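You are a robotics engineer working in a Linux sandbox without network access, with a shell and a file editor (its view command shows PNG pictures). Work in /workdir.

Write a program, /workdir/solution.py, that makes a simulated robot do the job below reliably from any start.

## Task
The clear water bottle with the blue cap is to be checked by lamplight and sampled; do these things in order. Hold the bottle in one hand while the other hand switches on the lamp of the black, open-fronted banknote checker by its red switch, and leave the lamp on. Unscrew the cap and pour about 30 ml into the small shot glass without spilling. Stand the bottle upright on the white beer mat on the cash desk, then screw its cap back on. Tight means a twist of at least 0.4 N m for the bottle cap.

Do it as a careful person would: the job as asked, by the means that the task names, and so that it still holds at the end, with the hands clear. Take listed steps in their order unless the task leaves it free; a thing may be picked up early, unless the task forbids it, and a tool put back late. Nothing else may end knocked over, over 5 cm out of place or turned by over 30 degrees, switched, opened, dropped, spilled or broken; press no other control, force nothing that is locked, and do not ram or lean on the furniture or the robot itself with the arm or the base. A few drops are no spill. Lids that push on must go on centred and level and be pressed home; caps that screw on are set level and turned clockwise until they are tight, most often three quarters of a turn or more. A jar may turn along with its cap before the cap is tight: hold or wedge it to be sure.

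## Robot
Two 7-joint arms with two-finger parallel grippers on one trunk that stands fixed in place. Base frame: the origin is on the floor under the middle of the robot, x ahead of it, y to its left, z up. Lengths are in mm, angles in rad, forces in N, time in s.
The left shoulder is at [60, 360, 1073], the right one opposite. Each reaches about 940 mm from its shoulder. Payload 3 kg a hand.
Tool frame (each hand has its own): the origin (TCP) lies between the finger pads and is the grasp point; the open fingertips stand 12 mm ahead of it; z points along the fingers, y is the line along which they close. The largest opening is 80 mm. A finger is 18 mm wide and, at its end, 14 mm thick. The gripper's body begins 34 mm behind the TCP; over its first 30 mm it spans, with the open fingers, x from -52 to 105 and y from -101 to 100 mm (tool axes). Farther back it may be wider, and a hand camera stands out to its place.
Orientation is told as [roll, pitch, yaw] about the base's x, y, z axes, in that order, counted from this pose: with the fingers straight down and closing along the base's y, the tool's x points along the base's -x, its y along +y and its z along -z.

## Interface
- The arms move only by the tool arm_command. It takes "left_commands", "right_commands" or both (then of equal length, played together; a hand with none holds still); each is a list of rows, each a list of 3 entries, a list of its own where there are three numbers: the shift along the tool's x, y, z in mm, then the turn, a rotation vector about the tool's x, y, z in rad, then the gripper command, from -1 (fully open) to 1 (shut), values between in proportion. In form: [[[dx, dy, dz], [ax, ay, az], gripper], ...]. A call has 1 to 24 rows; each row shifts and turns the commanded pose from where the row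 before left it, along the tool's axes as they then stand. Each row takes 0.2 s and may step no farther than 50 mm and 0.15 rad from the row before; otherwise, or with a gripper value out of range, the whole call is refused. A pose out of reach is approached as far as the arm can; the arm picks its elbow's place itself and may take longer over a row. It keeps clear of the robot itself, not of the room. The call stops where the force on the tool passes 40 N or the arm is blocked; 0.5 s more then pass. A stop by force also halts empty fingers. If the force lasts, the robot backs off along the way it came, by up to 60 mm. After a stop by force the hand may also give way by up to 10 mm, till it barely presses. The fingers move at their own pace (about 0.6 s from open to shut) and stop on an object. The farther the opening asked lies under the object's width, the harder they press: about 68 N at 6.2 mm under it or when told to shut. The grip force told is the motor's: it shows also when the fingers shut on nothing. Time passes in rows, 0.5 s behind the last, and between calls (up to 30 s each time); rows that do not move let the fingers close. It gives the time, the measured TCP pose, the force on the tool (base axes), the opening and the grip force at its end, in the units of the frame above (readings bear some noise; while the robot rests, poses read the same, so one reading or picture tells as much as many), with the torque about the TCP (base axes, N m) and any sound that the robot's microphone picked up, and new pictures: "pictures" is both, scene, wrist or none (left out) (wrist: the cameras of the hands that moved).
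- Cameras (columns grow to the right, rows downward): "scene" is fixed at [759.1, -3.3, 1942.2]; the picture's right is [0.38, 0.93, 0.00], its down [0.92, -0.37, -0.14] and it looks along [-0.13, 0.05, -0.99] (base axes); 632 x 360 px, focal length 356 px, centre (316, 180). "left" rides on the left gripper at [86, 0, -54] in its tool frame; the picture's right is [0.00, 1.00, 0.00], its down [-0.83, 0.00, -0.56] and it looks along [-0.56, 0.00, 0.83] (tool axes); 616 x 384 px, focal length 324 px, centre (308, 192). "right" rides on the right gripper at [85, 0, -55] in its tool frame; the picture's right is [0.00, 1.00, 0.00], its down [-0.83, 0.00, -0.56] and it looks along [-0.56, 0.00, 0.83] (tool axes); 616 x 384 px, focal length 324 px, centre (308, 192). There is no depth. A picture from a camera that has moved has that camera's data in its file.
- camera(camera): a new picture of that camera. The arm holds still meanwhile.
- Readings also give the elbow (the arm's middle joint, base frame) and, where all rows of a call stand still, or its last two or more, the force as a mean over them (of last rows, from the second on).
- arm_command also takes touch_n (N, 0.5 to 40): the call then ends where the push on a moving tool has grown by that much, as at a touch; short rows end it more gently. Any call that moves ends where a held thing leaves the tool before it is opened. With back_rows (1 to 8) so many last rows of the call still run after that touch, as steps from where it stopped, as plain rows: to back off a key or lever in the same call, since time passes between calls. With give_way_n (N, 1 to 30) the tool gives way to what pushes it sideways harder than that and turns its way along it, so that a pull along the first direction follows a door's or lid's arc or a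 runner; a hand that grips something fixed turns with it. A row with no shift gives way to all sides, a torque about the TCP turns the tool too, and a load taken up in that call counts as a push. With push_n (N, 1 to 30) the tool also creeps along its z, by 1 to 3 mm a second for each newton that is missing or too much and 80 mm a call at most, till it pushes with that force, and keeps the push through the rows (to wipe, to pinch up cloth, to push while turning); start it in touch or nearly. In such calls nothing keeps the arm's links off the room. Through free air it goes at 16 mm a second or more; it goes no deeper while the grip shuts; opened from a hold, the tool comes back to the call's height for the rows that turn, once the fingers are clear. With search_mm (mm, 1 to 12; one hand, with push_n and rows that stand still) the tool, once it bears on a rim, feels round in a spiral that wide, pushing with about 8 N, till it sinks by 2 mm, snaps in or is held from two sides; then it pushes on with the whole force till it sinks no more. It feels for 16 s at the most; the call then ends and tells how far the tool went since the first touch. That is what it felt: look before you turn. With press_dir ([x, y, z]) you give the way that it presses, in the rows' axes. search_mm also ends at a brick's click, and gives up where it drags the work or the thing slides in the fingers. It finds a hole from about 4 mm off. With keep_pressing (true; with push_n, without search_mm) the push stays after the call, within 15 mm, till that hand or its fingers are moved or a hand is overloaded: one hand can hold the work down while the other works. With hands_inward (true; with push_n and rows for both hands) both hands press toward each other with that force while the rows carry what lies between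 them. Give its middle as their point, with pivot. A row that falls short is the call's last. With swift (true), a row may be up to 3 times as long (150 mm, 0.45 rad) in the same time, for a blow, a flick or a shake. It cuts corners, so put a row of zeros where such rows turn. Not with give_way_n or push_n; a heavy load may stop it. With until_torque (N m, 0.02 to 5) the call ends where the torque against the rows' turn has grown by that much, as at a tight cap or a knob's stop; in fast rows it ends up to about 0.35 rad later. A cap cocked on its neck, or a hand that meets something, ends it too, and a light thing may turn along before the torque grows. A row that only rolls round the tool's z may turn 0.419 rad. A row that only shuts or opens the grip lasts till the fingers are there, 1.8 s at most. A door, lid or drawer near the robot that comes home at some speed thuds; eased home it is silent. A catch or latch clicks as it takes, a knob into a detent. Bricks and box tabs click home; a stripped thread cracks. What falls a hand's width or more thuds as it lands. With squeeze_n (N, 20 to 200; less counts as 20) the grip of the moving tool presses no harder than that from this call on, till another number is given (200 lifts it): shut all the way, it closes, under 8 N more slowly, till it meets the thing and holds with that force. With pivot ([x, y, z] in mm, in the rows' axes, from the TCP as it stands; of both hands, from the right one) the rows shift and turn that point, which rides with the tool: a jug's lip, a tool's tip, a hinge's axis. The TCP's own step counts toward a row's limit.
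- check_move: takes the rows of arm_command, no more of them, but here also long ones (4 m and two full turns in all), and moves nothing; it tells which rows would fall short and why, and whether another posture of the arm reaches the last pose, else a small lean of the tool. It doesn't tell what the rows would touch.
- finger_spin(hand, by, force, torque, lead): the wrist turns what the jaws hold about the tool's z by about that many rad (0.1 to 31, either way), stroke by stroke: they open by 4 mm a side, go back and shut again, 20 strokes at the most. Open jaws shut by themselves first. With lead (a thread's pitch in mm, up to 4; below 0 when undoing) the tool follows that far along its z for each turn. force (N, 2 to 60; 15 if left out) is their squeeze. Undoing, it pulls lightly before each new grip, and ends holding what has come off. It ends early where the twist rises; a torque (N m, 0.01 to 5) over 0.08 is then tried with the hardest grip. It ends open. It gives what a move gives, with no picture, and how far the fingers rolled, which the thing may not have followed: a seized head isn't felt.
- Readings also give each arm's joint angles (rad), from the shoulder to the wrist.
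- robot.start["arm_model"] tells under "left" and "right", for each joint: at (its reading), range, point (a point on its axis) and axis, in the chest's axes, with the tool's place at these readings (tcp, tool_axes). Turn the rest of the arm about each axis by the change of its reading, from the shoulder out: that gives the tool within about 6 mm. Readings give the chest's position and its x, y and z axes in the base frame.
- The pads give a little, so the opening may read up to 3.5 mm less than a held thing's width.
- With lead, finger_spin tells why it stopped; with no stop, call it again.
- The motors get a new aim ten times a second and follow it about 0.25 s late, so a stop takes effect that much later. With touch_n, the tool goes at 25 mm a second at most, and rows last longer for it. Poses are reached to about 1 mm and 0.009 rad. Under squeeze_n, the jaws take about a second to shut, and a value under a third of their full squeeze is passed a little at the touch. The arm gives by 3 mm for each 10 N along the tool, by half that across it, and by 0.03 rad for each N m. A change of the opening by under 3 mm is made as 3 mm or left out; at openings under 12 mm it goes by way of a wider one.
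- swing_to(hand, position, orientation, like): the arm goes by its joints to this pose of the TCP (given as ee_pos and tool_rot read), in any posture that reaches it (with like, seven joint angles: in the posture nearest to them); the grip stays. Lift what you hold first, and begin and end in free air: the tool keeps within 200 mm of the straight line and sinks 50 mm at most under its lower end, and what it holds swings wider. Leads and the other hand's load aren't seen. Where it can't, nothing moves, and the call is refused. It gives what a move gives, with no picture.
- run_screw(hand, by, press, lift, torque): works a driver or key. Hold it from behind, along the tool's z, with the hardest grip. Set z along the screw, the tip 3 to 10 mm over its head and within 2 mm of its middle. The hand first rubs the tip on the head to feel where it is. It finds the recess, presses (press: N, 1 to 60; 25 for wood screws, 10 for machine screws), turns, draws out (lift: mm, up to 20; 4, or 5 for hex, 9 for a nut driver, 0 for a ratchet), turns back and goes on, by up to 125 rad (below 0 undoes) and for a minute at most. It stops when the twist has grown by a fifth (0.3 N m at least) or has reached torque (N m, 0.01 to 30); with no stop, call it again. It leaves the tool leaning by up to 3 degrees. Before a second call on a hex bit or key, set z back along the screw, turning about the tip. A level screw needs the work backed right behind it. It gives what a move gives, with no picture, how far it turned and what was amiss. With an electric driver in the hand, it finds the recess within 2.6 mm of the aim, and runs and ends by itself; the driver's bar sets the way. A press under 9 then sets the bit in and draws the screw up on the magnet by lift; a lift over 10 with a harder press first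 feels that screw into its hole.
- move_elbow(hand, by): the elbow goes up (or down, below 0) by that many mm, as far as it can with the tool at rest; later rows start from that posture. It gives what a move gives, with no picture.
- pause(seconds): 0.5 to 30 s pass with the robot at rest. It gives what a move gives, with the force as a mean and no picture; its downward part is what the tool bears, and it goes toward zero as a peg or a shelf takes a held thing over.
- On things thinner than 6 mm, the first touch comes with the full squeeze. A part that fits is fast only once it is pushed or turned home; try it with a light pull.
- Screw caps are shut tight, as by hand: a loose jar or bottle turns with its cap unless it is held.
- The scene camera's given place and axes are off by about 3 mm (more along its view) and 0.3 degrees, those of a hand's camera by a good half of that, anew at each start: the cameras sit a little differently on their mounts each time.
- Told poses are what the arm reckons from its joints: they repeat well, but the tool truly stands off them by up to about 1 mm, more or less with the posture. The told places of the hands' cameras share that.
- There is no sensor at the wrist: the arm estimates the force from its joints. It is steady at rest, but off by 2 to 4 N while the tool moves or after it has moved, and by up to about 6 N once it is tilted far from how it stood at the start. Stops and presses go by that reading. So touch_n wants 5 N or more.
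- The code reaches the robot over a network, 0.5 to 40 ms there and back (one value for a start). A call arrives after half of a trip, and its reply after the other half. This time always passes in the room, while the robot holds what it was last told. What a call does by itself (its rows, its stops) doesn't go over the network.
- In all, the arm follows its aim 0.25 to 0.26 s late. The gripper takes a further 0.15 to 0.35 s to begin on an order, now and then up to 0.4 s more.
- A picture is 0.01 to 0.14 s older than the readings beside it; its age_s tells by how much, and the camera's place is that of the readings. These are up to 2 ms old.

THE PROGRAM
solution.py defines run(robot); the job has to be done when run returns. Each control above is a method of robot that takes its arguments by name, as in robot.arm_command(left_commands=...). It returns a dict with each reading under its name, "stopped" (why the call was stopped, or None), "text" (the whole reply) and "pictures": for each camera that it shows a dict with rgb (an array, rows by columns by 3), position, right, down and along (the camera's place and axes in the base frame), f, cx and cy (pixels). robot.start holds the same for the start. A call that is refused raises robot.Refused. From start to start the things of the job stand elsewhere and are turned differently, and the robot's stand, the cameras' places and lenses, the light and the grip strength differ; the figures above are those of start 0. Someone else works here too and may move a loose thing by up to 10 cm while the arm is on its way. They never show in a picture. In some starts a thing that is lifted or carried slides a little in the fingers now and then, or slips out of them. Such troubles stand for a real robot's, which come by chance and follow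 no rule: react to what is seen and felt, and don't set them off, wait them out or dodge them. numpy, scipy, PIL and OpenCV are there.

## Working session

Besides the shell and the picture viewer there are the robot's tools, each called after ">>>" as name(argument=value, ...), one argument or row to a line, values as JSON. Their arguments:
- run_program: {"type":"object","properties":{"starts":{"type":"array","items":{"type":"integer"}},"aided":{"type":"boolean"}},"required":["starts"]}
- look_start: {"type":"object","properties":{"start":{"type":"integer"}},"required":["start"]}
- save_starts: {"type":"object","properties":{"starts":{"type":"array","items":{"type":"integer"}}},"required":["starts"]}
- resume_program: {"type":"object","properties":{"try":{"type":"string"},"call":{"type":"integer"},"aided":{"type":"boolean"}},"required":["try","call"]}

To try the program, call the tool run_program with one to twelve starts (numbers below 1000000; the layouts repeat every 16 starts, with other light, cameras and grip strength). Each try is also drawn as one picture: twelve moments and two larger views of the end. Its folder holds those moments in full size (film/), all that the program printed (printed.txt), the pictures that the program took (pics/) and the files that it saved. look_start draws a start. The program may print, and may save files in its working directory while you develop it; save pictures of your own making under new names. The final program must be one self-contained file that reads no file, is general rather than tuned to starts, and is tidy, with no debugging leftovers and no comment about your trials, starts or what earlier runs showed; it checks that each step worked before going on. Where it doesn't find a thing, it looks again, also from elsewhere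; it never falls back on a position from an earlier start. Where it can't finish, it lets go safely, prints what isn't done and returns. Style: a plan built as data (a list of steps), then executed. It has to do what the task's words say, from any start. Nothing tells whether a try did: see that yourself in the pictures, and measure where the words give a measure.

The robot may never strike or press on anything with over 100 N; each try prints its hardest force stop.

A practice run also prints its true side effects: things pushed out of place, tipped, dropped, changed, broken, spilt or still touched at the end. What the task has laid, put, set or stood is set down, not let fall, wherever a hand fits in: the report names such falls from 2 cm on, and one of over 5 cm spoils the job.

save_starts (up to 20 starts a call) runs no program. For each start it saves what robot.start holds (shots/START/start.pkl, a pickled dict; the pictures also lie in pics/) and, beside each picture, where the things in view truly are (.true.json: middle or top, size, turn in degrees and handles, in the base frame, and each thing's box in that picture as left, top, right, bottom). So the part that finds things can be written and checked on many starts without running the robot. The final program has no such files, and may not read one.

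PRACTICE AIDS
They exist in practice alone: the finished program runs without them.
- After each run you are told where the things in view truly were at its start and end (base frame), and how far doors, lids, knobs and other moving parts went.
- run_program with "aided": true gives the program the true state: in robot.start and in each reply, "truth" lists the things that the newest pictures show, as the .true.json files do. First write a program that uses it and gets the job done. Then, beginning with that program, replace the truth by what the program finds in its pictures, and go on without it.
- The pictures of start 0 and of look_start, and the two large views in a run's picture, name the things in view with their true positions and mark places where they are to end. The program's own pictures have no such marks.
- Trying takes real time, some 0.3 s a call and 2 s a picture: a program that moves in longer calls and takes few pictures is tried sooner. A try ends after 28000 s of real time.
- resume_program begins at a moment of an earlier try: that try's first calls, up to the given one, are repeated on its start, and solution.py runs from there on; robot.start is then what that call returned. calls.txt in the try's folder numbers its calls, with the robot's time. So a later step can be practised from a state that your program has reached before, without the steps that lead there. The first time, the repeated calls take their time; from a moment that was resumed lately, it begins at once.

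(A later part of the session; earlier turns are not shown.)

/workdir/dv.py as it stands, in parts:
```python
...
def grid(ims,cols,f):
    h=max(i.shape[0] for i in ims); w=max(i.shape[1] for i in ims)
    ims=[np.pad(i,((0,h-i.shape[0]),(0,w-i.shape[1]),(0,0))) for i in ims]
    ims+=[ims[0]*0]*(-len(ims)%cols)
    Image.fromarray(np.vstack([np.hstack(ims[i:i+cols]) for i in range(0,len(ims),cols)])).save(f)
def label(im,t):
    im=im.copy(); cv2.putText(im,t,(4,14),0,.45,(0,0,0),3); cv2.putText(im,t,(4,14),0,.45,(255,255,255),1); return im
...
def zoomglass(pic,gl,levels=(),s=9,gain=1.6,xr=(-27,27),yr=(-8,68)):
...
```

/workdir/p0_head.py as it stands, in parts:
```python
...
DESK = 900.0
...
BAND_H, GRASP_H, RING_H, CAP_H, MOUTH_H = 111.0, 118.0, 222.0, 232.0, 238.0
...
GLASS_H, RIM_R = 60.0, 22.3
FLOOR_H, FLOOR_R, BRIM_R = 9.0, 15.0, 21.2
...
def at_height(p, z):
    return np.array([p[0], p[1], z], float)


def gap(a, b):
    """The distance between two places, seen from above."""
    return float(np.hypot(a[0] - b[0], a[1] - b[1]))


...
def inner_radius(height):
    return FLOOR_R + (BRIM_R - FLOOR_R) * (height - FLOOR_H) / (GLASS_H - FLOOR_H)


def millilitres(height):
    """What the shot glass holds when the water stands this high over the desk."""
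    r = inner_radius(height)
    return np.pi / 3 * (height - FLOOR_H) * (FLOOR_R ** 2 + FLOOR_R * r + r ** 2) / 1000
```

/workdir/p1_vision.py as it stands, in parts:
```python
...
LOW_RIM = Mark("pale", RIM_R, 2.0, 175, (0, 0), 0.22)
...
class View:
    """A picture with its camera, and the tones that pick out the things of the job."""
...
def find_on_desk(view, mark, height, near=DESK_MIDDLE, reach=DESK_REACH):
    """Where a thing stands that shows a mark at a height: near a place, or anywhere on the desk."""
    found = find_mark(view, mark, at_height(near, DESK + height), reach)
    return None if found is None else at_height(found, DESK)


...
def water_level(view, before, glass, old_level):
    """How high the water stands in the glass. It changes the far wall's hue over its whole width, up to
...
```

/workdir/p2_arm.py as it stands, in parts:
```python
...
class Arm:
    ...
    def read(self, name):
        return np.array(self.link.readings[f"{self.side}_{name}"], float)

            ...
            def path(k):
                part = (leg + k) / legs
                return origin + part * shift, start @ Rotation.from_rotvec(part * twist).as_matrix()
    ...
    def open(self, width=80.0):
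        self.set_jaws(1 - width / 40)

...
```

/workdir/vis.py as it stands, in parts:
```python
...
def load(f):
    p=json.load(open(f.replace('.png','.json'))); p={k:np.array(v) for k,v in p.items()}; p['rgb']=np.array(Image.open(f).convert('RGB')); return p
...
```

```bash
cd /workdir && cat > seq.py <<'EOF'
# seq.py RUNDIR : the pour, picture by picture
from dv import *
import os
def pic(f):
    d=json.load(open(f[:-4]+'.json')); d['rgb']=np.array(Image.open(f).convert('RGB')); return d
H={ml:np.interp(ml,[millilitres(h) for h in np.arange(9,60,.1)],np.arange(9,60,.1)) for ml in (25,30,35)}
d=sys.argv[1]
fs=[f for f in sorted(glob.glob(d+'/pics/*_right.png')) if os.path.exists(f[:-4]+'.json')]
P=[json.load(open(f[:-4]+'.json')) for f in fs]
low=[f for f,p in zip(fs,P) if abs(p['along'][2]+np.sin(np.radians(19)))<.03 and p['position'][2]<1010]
a=pic(low[0]); v=View(a)
guess=v.position+178*v.axes[2]; gl=find_on_desk(v,LOW_RIM,GLASS_H,guess,10)
print('glass by low rim',gl,'aimed',guess)
g2=at_height(guess,DESK)
ims=[]
for f in low[-12:]:
    b=pic(f)
    l=water_level(View(b),v,gl,FLOOR_H); l2=water_level(View(b),v,g2,FLOOR_H)
    print(f[-14:],round(millilitres(l),1),round(millilitres(l2),1))
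    im=zoomglass(b,gl,[(H[30],inner_radius(H[30]),(0,255,0))],s=3.3,gain=1.4,xr=(-52,52),yr=(-14,72))
    ims.append(label(im,'    %s: %.0f ml'%(f[-13:-10],millilitres(l))))
grid(ims,4,'v/seq.png')
EOF
python3 seq.py runs/041_start229
```

```text
glass by low rim [ 573.  -180.6  900. ] aimed [ 567.1 -184.9  938.6]
/179_right.png 1.6 4.1
/181_right.png 3.1 0.0
/183_right.png 13.5 15.8
/184_right.png 14.9 17.3
/185_right.png 17.0 22.0
/188_right.png 21.0 23.0
/191_right.png 21.0 23.0
/193_right.png 21.0 23.3
/195_right.png 23.8 26.0
/196_right.png 24.9 26.8
/197_right.png 25.4 27.6
/200_right.png 24.4 26.5
```

```bash
cd /workdir && ls shots/5 shots/5/pics; python3 - <<'EOF'
import json,glob
f=glob.glob('shots/5/pics/*scene*.true.json')[0]
d=json.load(open(f)); print(json.dumps(d)[:900])
EOF
for s in 5 101 117 133; do python3 - <<EOF
import json,glob
for f in glob.glob('shots/$s/pics/*scene*.true.json'):
    d=json.load(open(f)); d=d if isinstance(d,list) else d.get('things',d)
    print($s,[ (t.get('name'),t.get('centre')) for t in (d if isinstance(d,list) else [dict(v,name=k) for k,v in d.items()]) if 'glass' in t.get('name','')])
EOF
done
```

```text
shots/5:
pics
start.pkl

shots/5/pics:
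000_left.json
000_left.png
000_left.true.json
000_right.json
000_right.png
000_right.true.json
000_scene.json
000_scene.png
000_scene.true.json
{"time_s": 0.0, "things": [{"name": "water bottle", "centre": [788.0, 226.0, 1019.0], "size": [70.0, 70.0, 238.0], "yaw": 15.0, "tilt": 0, "foot_top_z": [900.0, 1138.0], "box": [332, 306, 368, 342]}, {"name": "note checker power switch", "centre": [959.0, -150.0, 1021.0], "handles": [[951.0, -150.0, 1017.0]], "moves": "turns", "axis": [0.0, 1.0, 0.0], "pivot": [973.0, -150.0, 1027.0], "now": -25.0, "shut_open": [-25.0, 25.0], "box": [164, 249, 181, 263]}, {"name": "shot glass", "centre": [567.0, -186.0, 930.0], "size": [48.0, 46.0, 60.0], "yaw": -36.0, "tilt": 0, "foot_top_z": [900.0, 960.0], "box": [282, 133, 301, 157]}, {"name": "beer mat", "centre": [601.0, -39.0, 901.0], "size": [94.0, 89.0, 2.0], "yaw": 177.0, "tilt": 0, "foot_top_z": [900.0, 902.0], "box": [304, 178, 340, 213]}, {"name": "bottle cap", "centre": [788.0, 226.0, 1132.0], "size": [33.0, 33.0, 18.0], "yaw": 15.0, "tilt"
5 [('shot glass', [567.0, -186.0, 930.0])]
101 [('shot glass', [567.0, -186.0, 930.0])]
117 [('shot glass', [567.0, -186.0, 930.0])]
133 [('shot glass', [567.0, -186.0, 930.0])]
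```

```bash
cd /workdir && cat > fin2.py <<'EOF'
# fin2.py RUN... : filled glass of each start, measured at the layout's true glass place
from dv import *
import os
def pic(f):
    d=json.load(open(f[:-4]+'.json')); d['rgb']=np.array(Image.open(f).convert('RGB')); return d
H={ml:np.interp(ml,[millilitres(h) for h in np.arange(9,60,.1)],np.arange(9,60,.1)) for ml in (25,30,35)}
def trueglass(s):
    for f in glob.glob(f'shots/{s%16}/pics/*.true.json'):
        for t in json.load(open(f))['things']:
            if t['name']=='shot glass': return at_height(t['centre'],DESK)
ims=[]
for run in sys.argv[1:]:
  for d in sorted(glob.glob(f'runs/{run}_start*')):
    s=int(d.split('start')[1])
    fs=[f for f in sorted(glob.glob(d+'/pics/*_right.png')) if os.path.exists(f[:-4]+'.json')]
    P=[json.load(open(f[:-4]+'.json')) for f in fs]
    low=[f for f,p in zip(fs,P) if abs(p['along'][2]+np.sin(np.radians(19)))<.03 and p['position'][2]<1010]
    a,b=pic(low[0]),pic(low[-1]); v=View(a)
    aim=at_height(v.position+178*v.axes[2],DESK); gl=trueglass(s)
    l=water_level(View(b),v,gl,FLOOR_H)
    print(s,'aim off true by %.1f mm'%gap(aim,gl),'%.1f ml'%millilitres(l),'|',open(d+'/printed.txt').read().replace('\n',' / ')[:120])
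    im=zoomglass(b,gl,[(H[30],inner_radius(H[30]),(0,255,0)),(GLASS_H,RIM_R,(255,0,255))],s=3.0,gain=1.4,xr=(-52,52),yr=(-14,72))
    ims.append(label(im,'    %d: %.0f ml (green = 30)'%(s,millilitres(l))))
grid(ims,4,'v/levels_true.png')
EOF
python3 fin2.py 040 041
```

```text
216 aim off true by 3.7 mm 34.2 ml | The glass holds about 34 ml. / Done. / 
217 aim off true by 3.7 mm 29.0 ml | The glass holds about 29 ml. / Done. / 
218 aim off true by 5.0 mm 31.3 ml | The glass holds about 30 ml. / Done. / 
219 aim off true by 3.5 mm 31.8 ml | The glass holds about 32 ml. / Done. / 
220 aim off true by 4.2 mm 30.1 ml | The glass holds about 31 ml. / Done. / 
221 aim off true by 3.7 mm 31.0 ml | The glass holds about 30 ml. / Done. / 
222 aim off true by 3.3 mm 27.3 ml | The glass holds about 28 ml. / Done. / 
223 aim off true by 1.3 mm 29.3 ml | The glass holds about 30 ml. / Done. / 
224 aim off true by 4.0 mm 29.0 ml | The glass holds about 29 ml. / Done. / 
225 aim off true by 2.0 mm 33.3 ml | The glass holds about 34 ml. / Done. / 
226 aim off true by 1.6 mm 29.8 ml | The glass holds about 30 ml. / Done. / 
227 aim off true by 6.0 mm 27.1 ml | The glass holds about 28 ml. / Done. / 
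228 aim off true by 2.3 mm 31.3 ml | The glass holds about 32 ml. / Done. / 
229 aim off true by 1.1 mm 26.5 ml | The glass holds about 27 ml. / stand the bottle on the mat: the bottle does not stand in the middle of the beer mat / Do
230 aim off true by 3.8 mm 25.4 ml | The glass holds about 27 ml. / Done. / 
231 aim off true by 3.0 mm 27.1 ml | The glass holds about 28 ml. / Done. / 
```

View /workdir/v/levels_true.png

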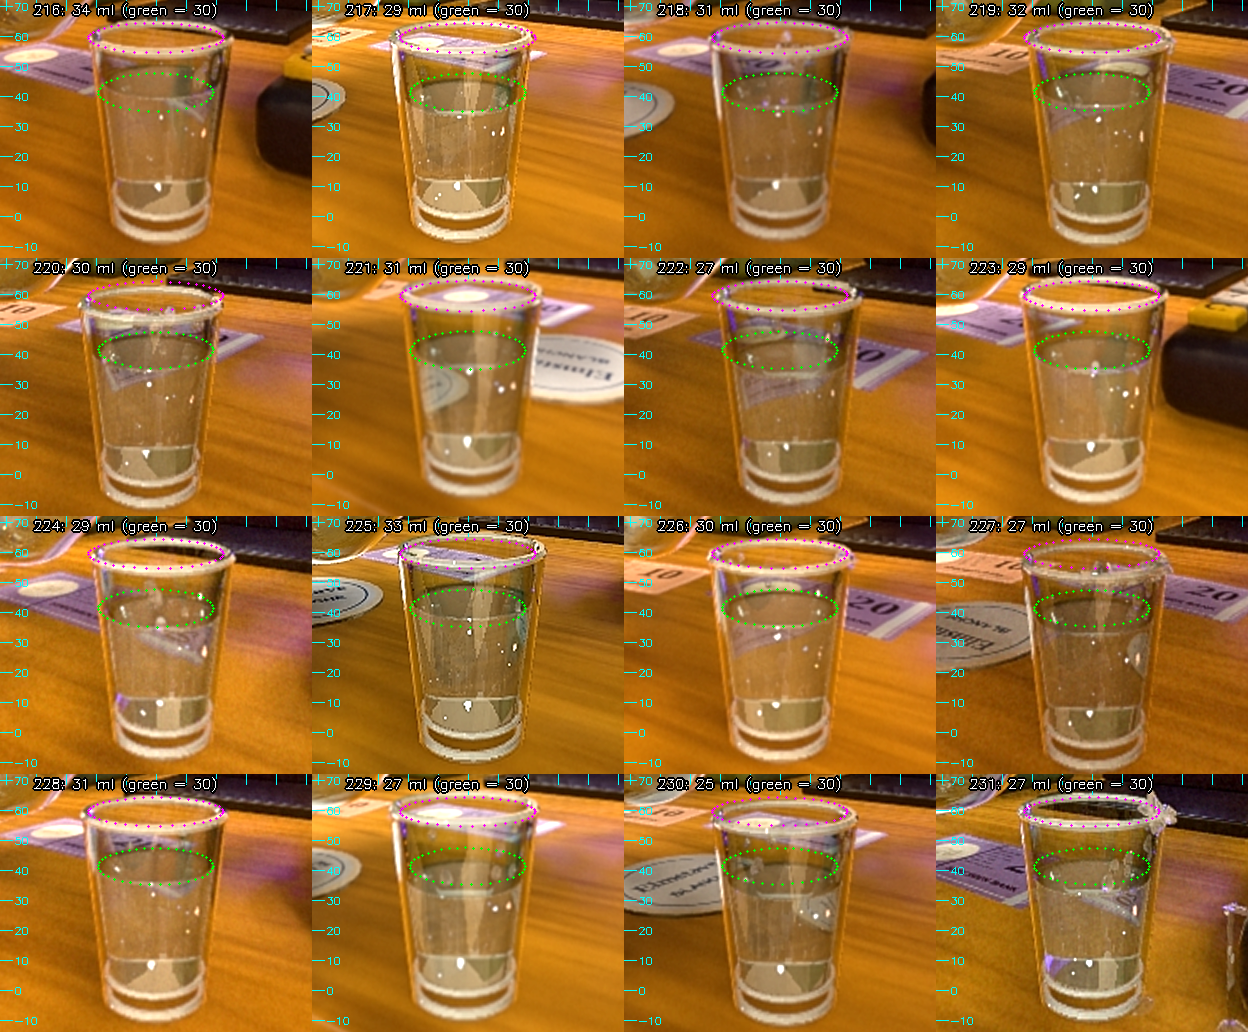

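```bash
cd /workdir && cat > slips.py <<'EOF'
# for each final try: each close look at the bottle's top, and the height at which the top is seen
from dv import *
import os
def pic(f):
    d=json.load(open(f[:-4]+'.json')); d['rgb']=np.array(Image.open(f).convert('RGB')); return d
for run in ('040','041'):
  for d in sorted(glob.glob(f'runs/{run}_start*')):
    fs=[f for f in sorted(glob.glob(d+'/pics/*_right.png')) if os.path.exists(f[:-4]+'.json')]
    P=[json.load(open(f[:-4]+'.json')) for f in fs]
    tops=[(f[-13:-10],round(p['position'][2]+195*p['along'][2]-DESK-RING_H)) for f,p in zip(fs,P) if abs(p['along'][2]+np.sin(np.radians(24)))<.008]
    n=open(d+'/calls.txt').read().strip().split('\n')[-1]
    print(d[9:],n,len(tops),[t[1] for t in tops])
d='runs/041_start229'
fs=[f for f in sorted(glob.glob(d+'/pics/*_right.png')) if int(f[-13:-10])>200][:16]
grid([label(cv2.resize(np.array(Image.open(f).convert('RGB'))[::-1,::-1],None,fx=.55,fy=.55,interpolation=cv2.INTER_AREA),f[-13:-10]) for f in fs],4,'v/m229.png')
EOF
python3 slips.py
```

```text
start216 209 273.1 s camera 7 [37, 28, 30, 27, 27, 28, 1]
start217 200 267.4 s camera 8 [108, 29, 26, 30, 28, 28, 28, 1]
start218 218 281.4 s camera 10 [127, 102, 127, 40, 27, 28, 28, 28, 28, 1]
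start219 218 294.5 s camera 10 [104, 26, 27, 30, 1, 27, 27, 27, 28, 2]
start220 213 277.8 s camera 8 [81, 28, 27, 28, 28, 28, 27, 2]
start221 218 293.0 s camera 8 [62, 27, 28, 27, 27, 27, 26, 2]
start222 207 284.1 s camera 8 [27, 27, 27, 28, 28, 28, 29, 1]
start223 217 295.8 s camera 8 [27, 41, 27, 32, 26, 28, 27, 1]
start224 213 268.2 s camera 8 [26, 29, 26, 27, 27, 27, 27, 1]
start225 222 296.1 s camera 8 [28, 31, 27, 34, 26, 28, 28, 1]
start226 208 279.6 s camera 8 [107, 28, 27, 31, 27, 27, 27, 2]
start227 231 285.2 s camera 10 [28, 28, 26, 28, 27, 1, 26, 27, 27, 1]
start228 212 274.4 s camera 8 [27, 26, 26, 34, 27, 27, 28, 2]
start229 289 386.9 s camera 23 [86, 27, 28, 1, 27, 1, 28, 2, 27, 33, 27, 27, 1, 27, 2, 27, 27, 2, 28, 2, 26, 29, 2]
start230 222 281.1 s camera 10 [32, 34, 9, 34, 27, 30, 27, 26, 27, 1]
start231 218 283.4 s camera 8 [73, 26, 28, 27, 27, 29, 29, 1]
```

View /workdir/v/m229.png

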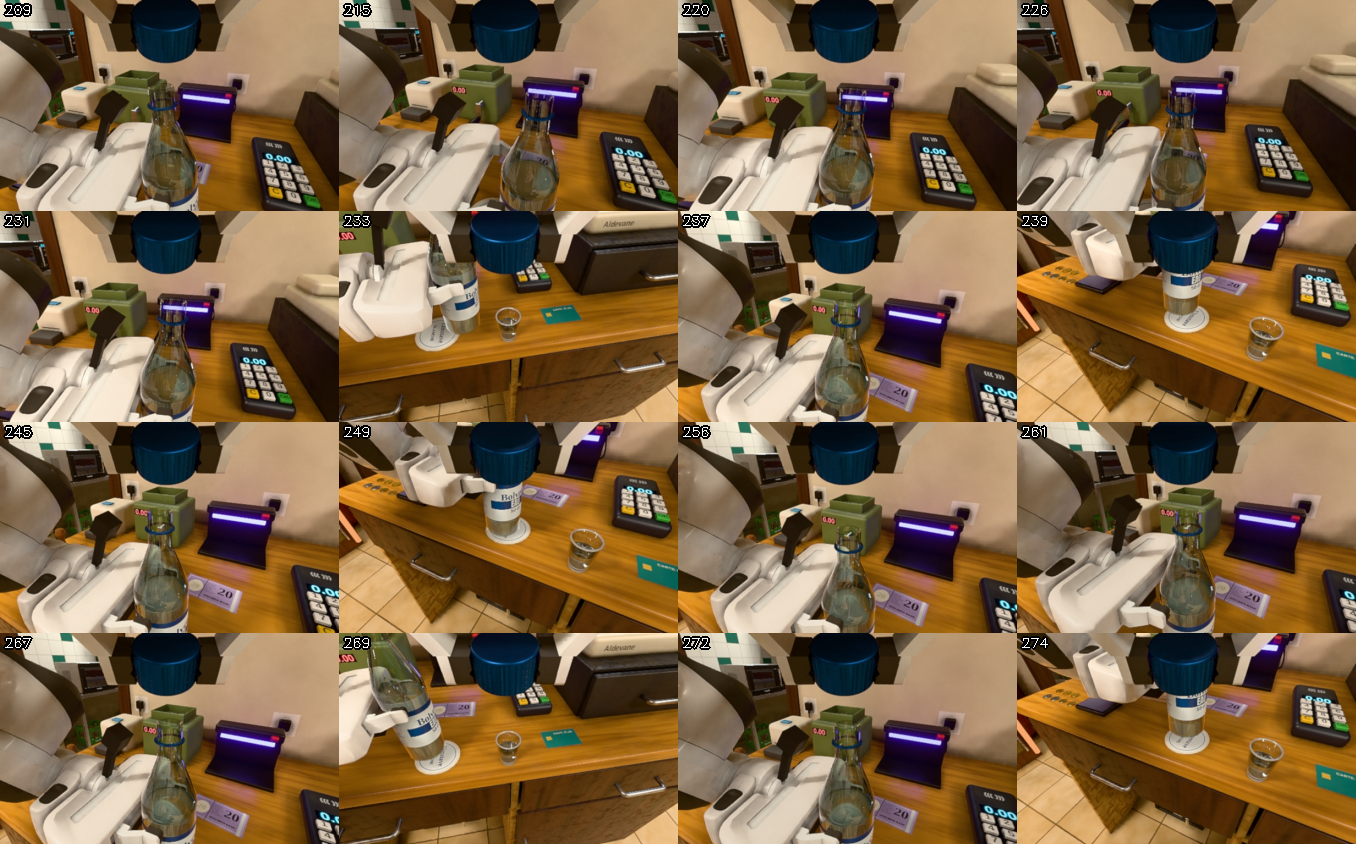

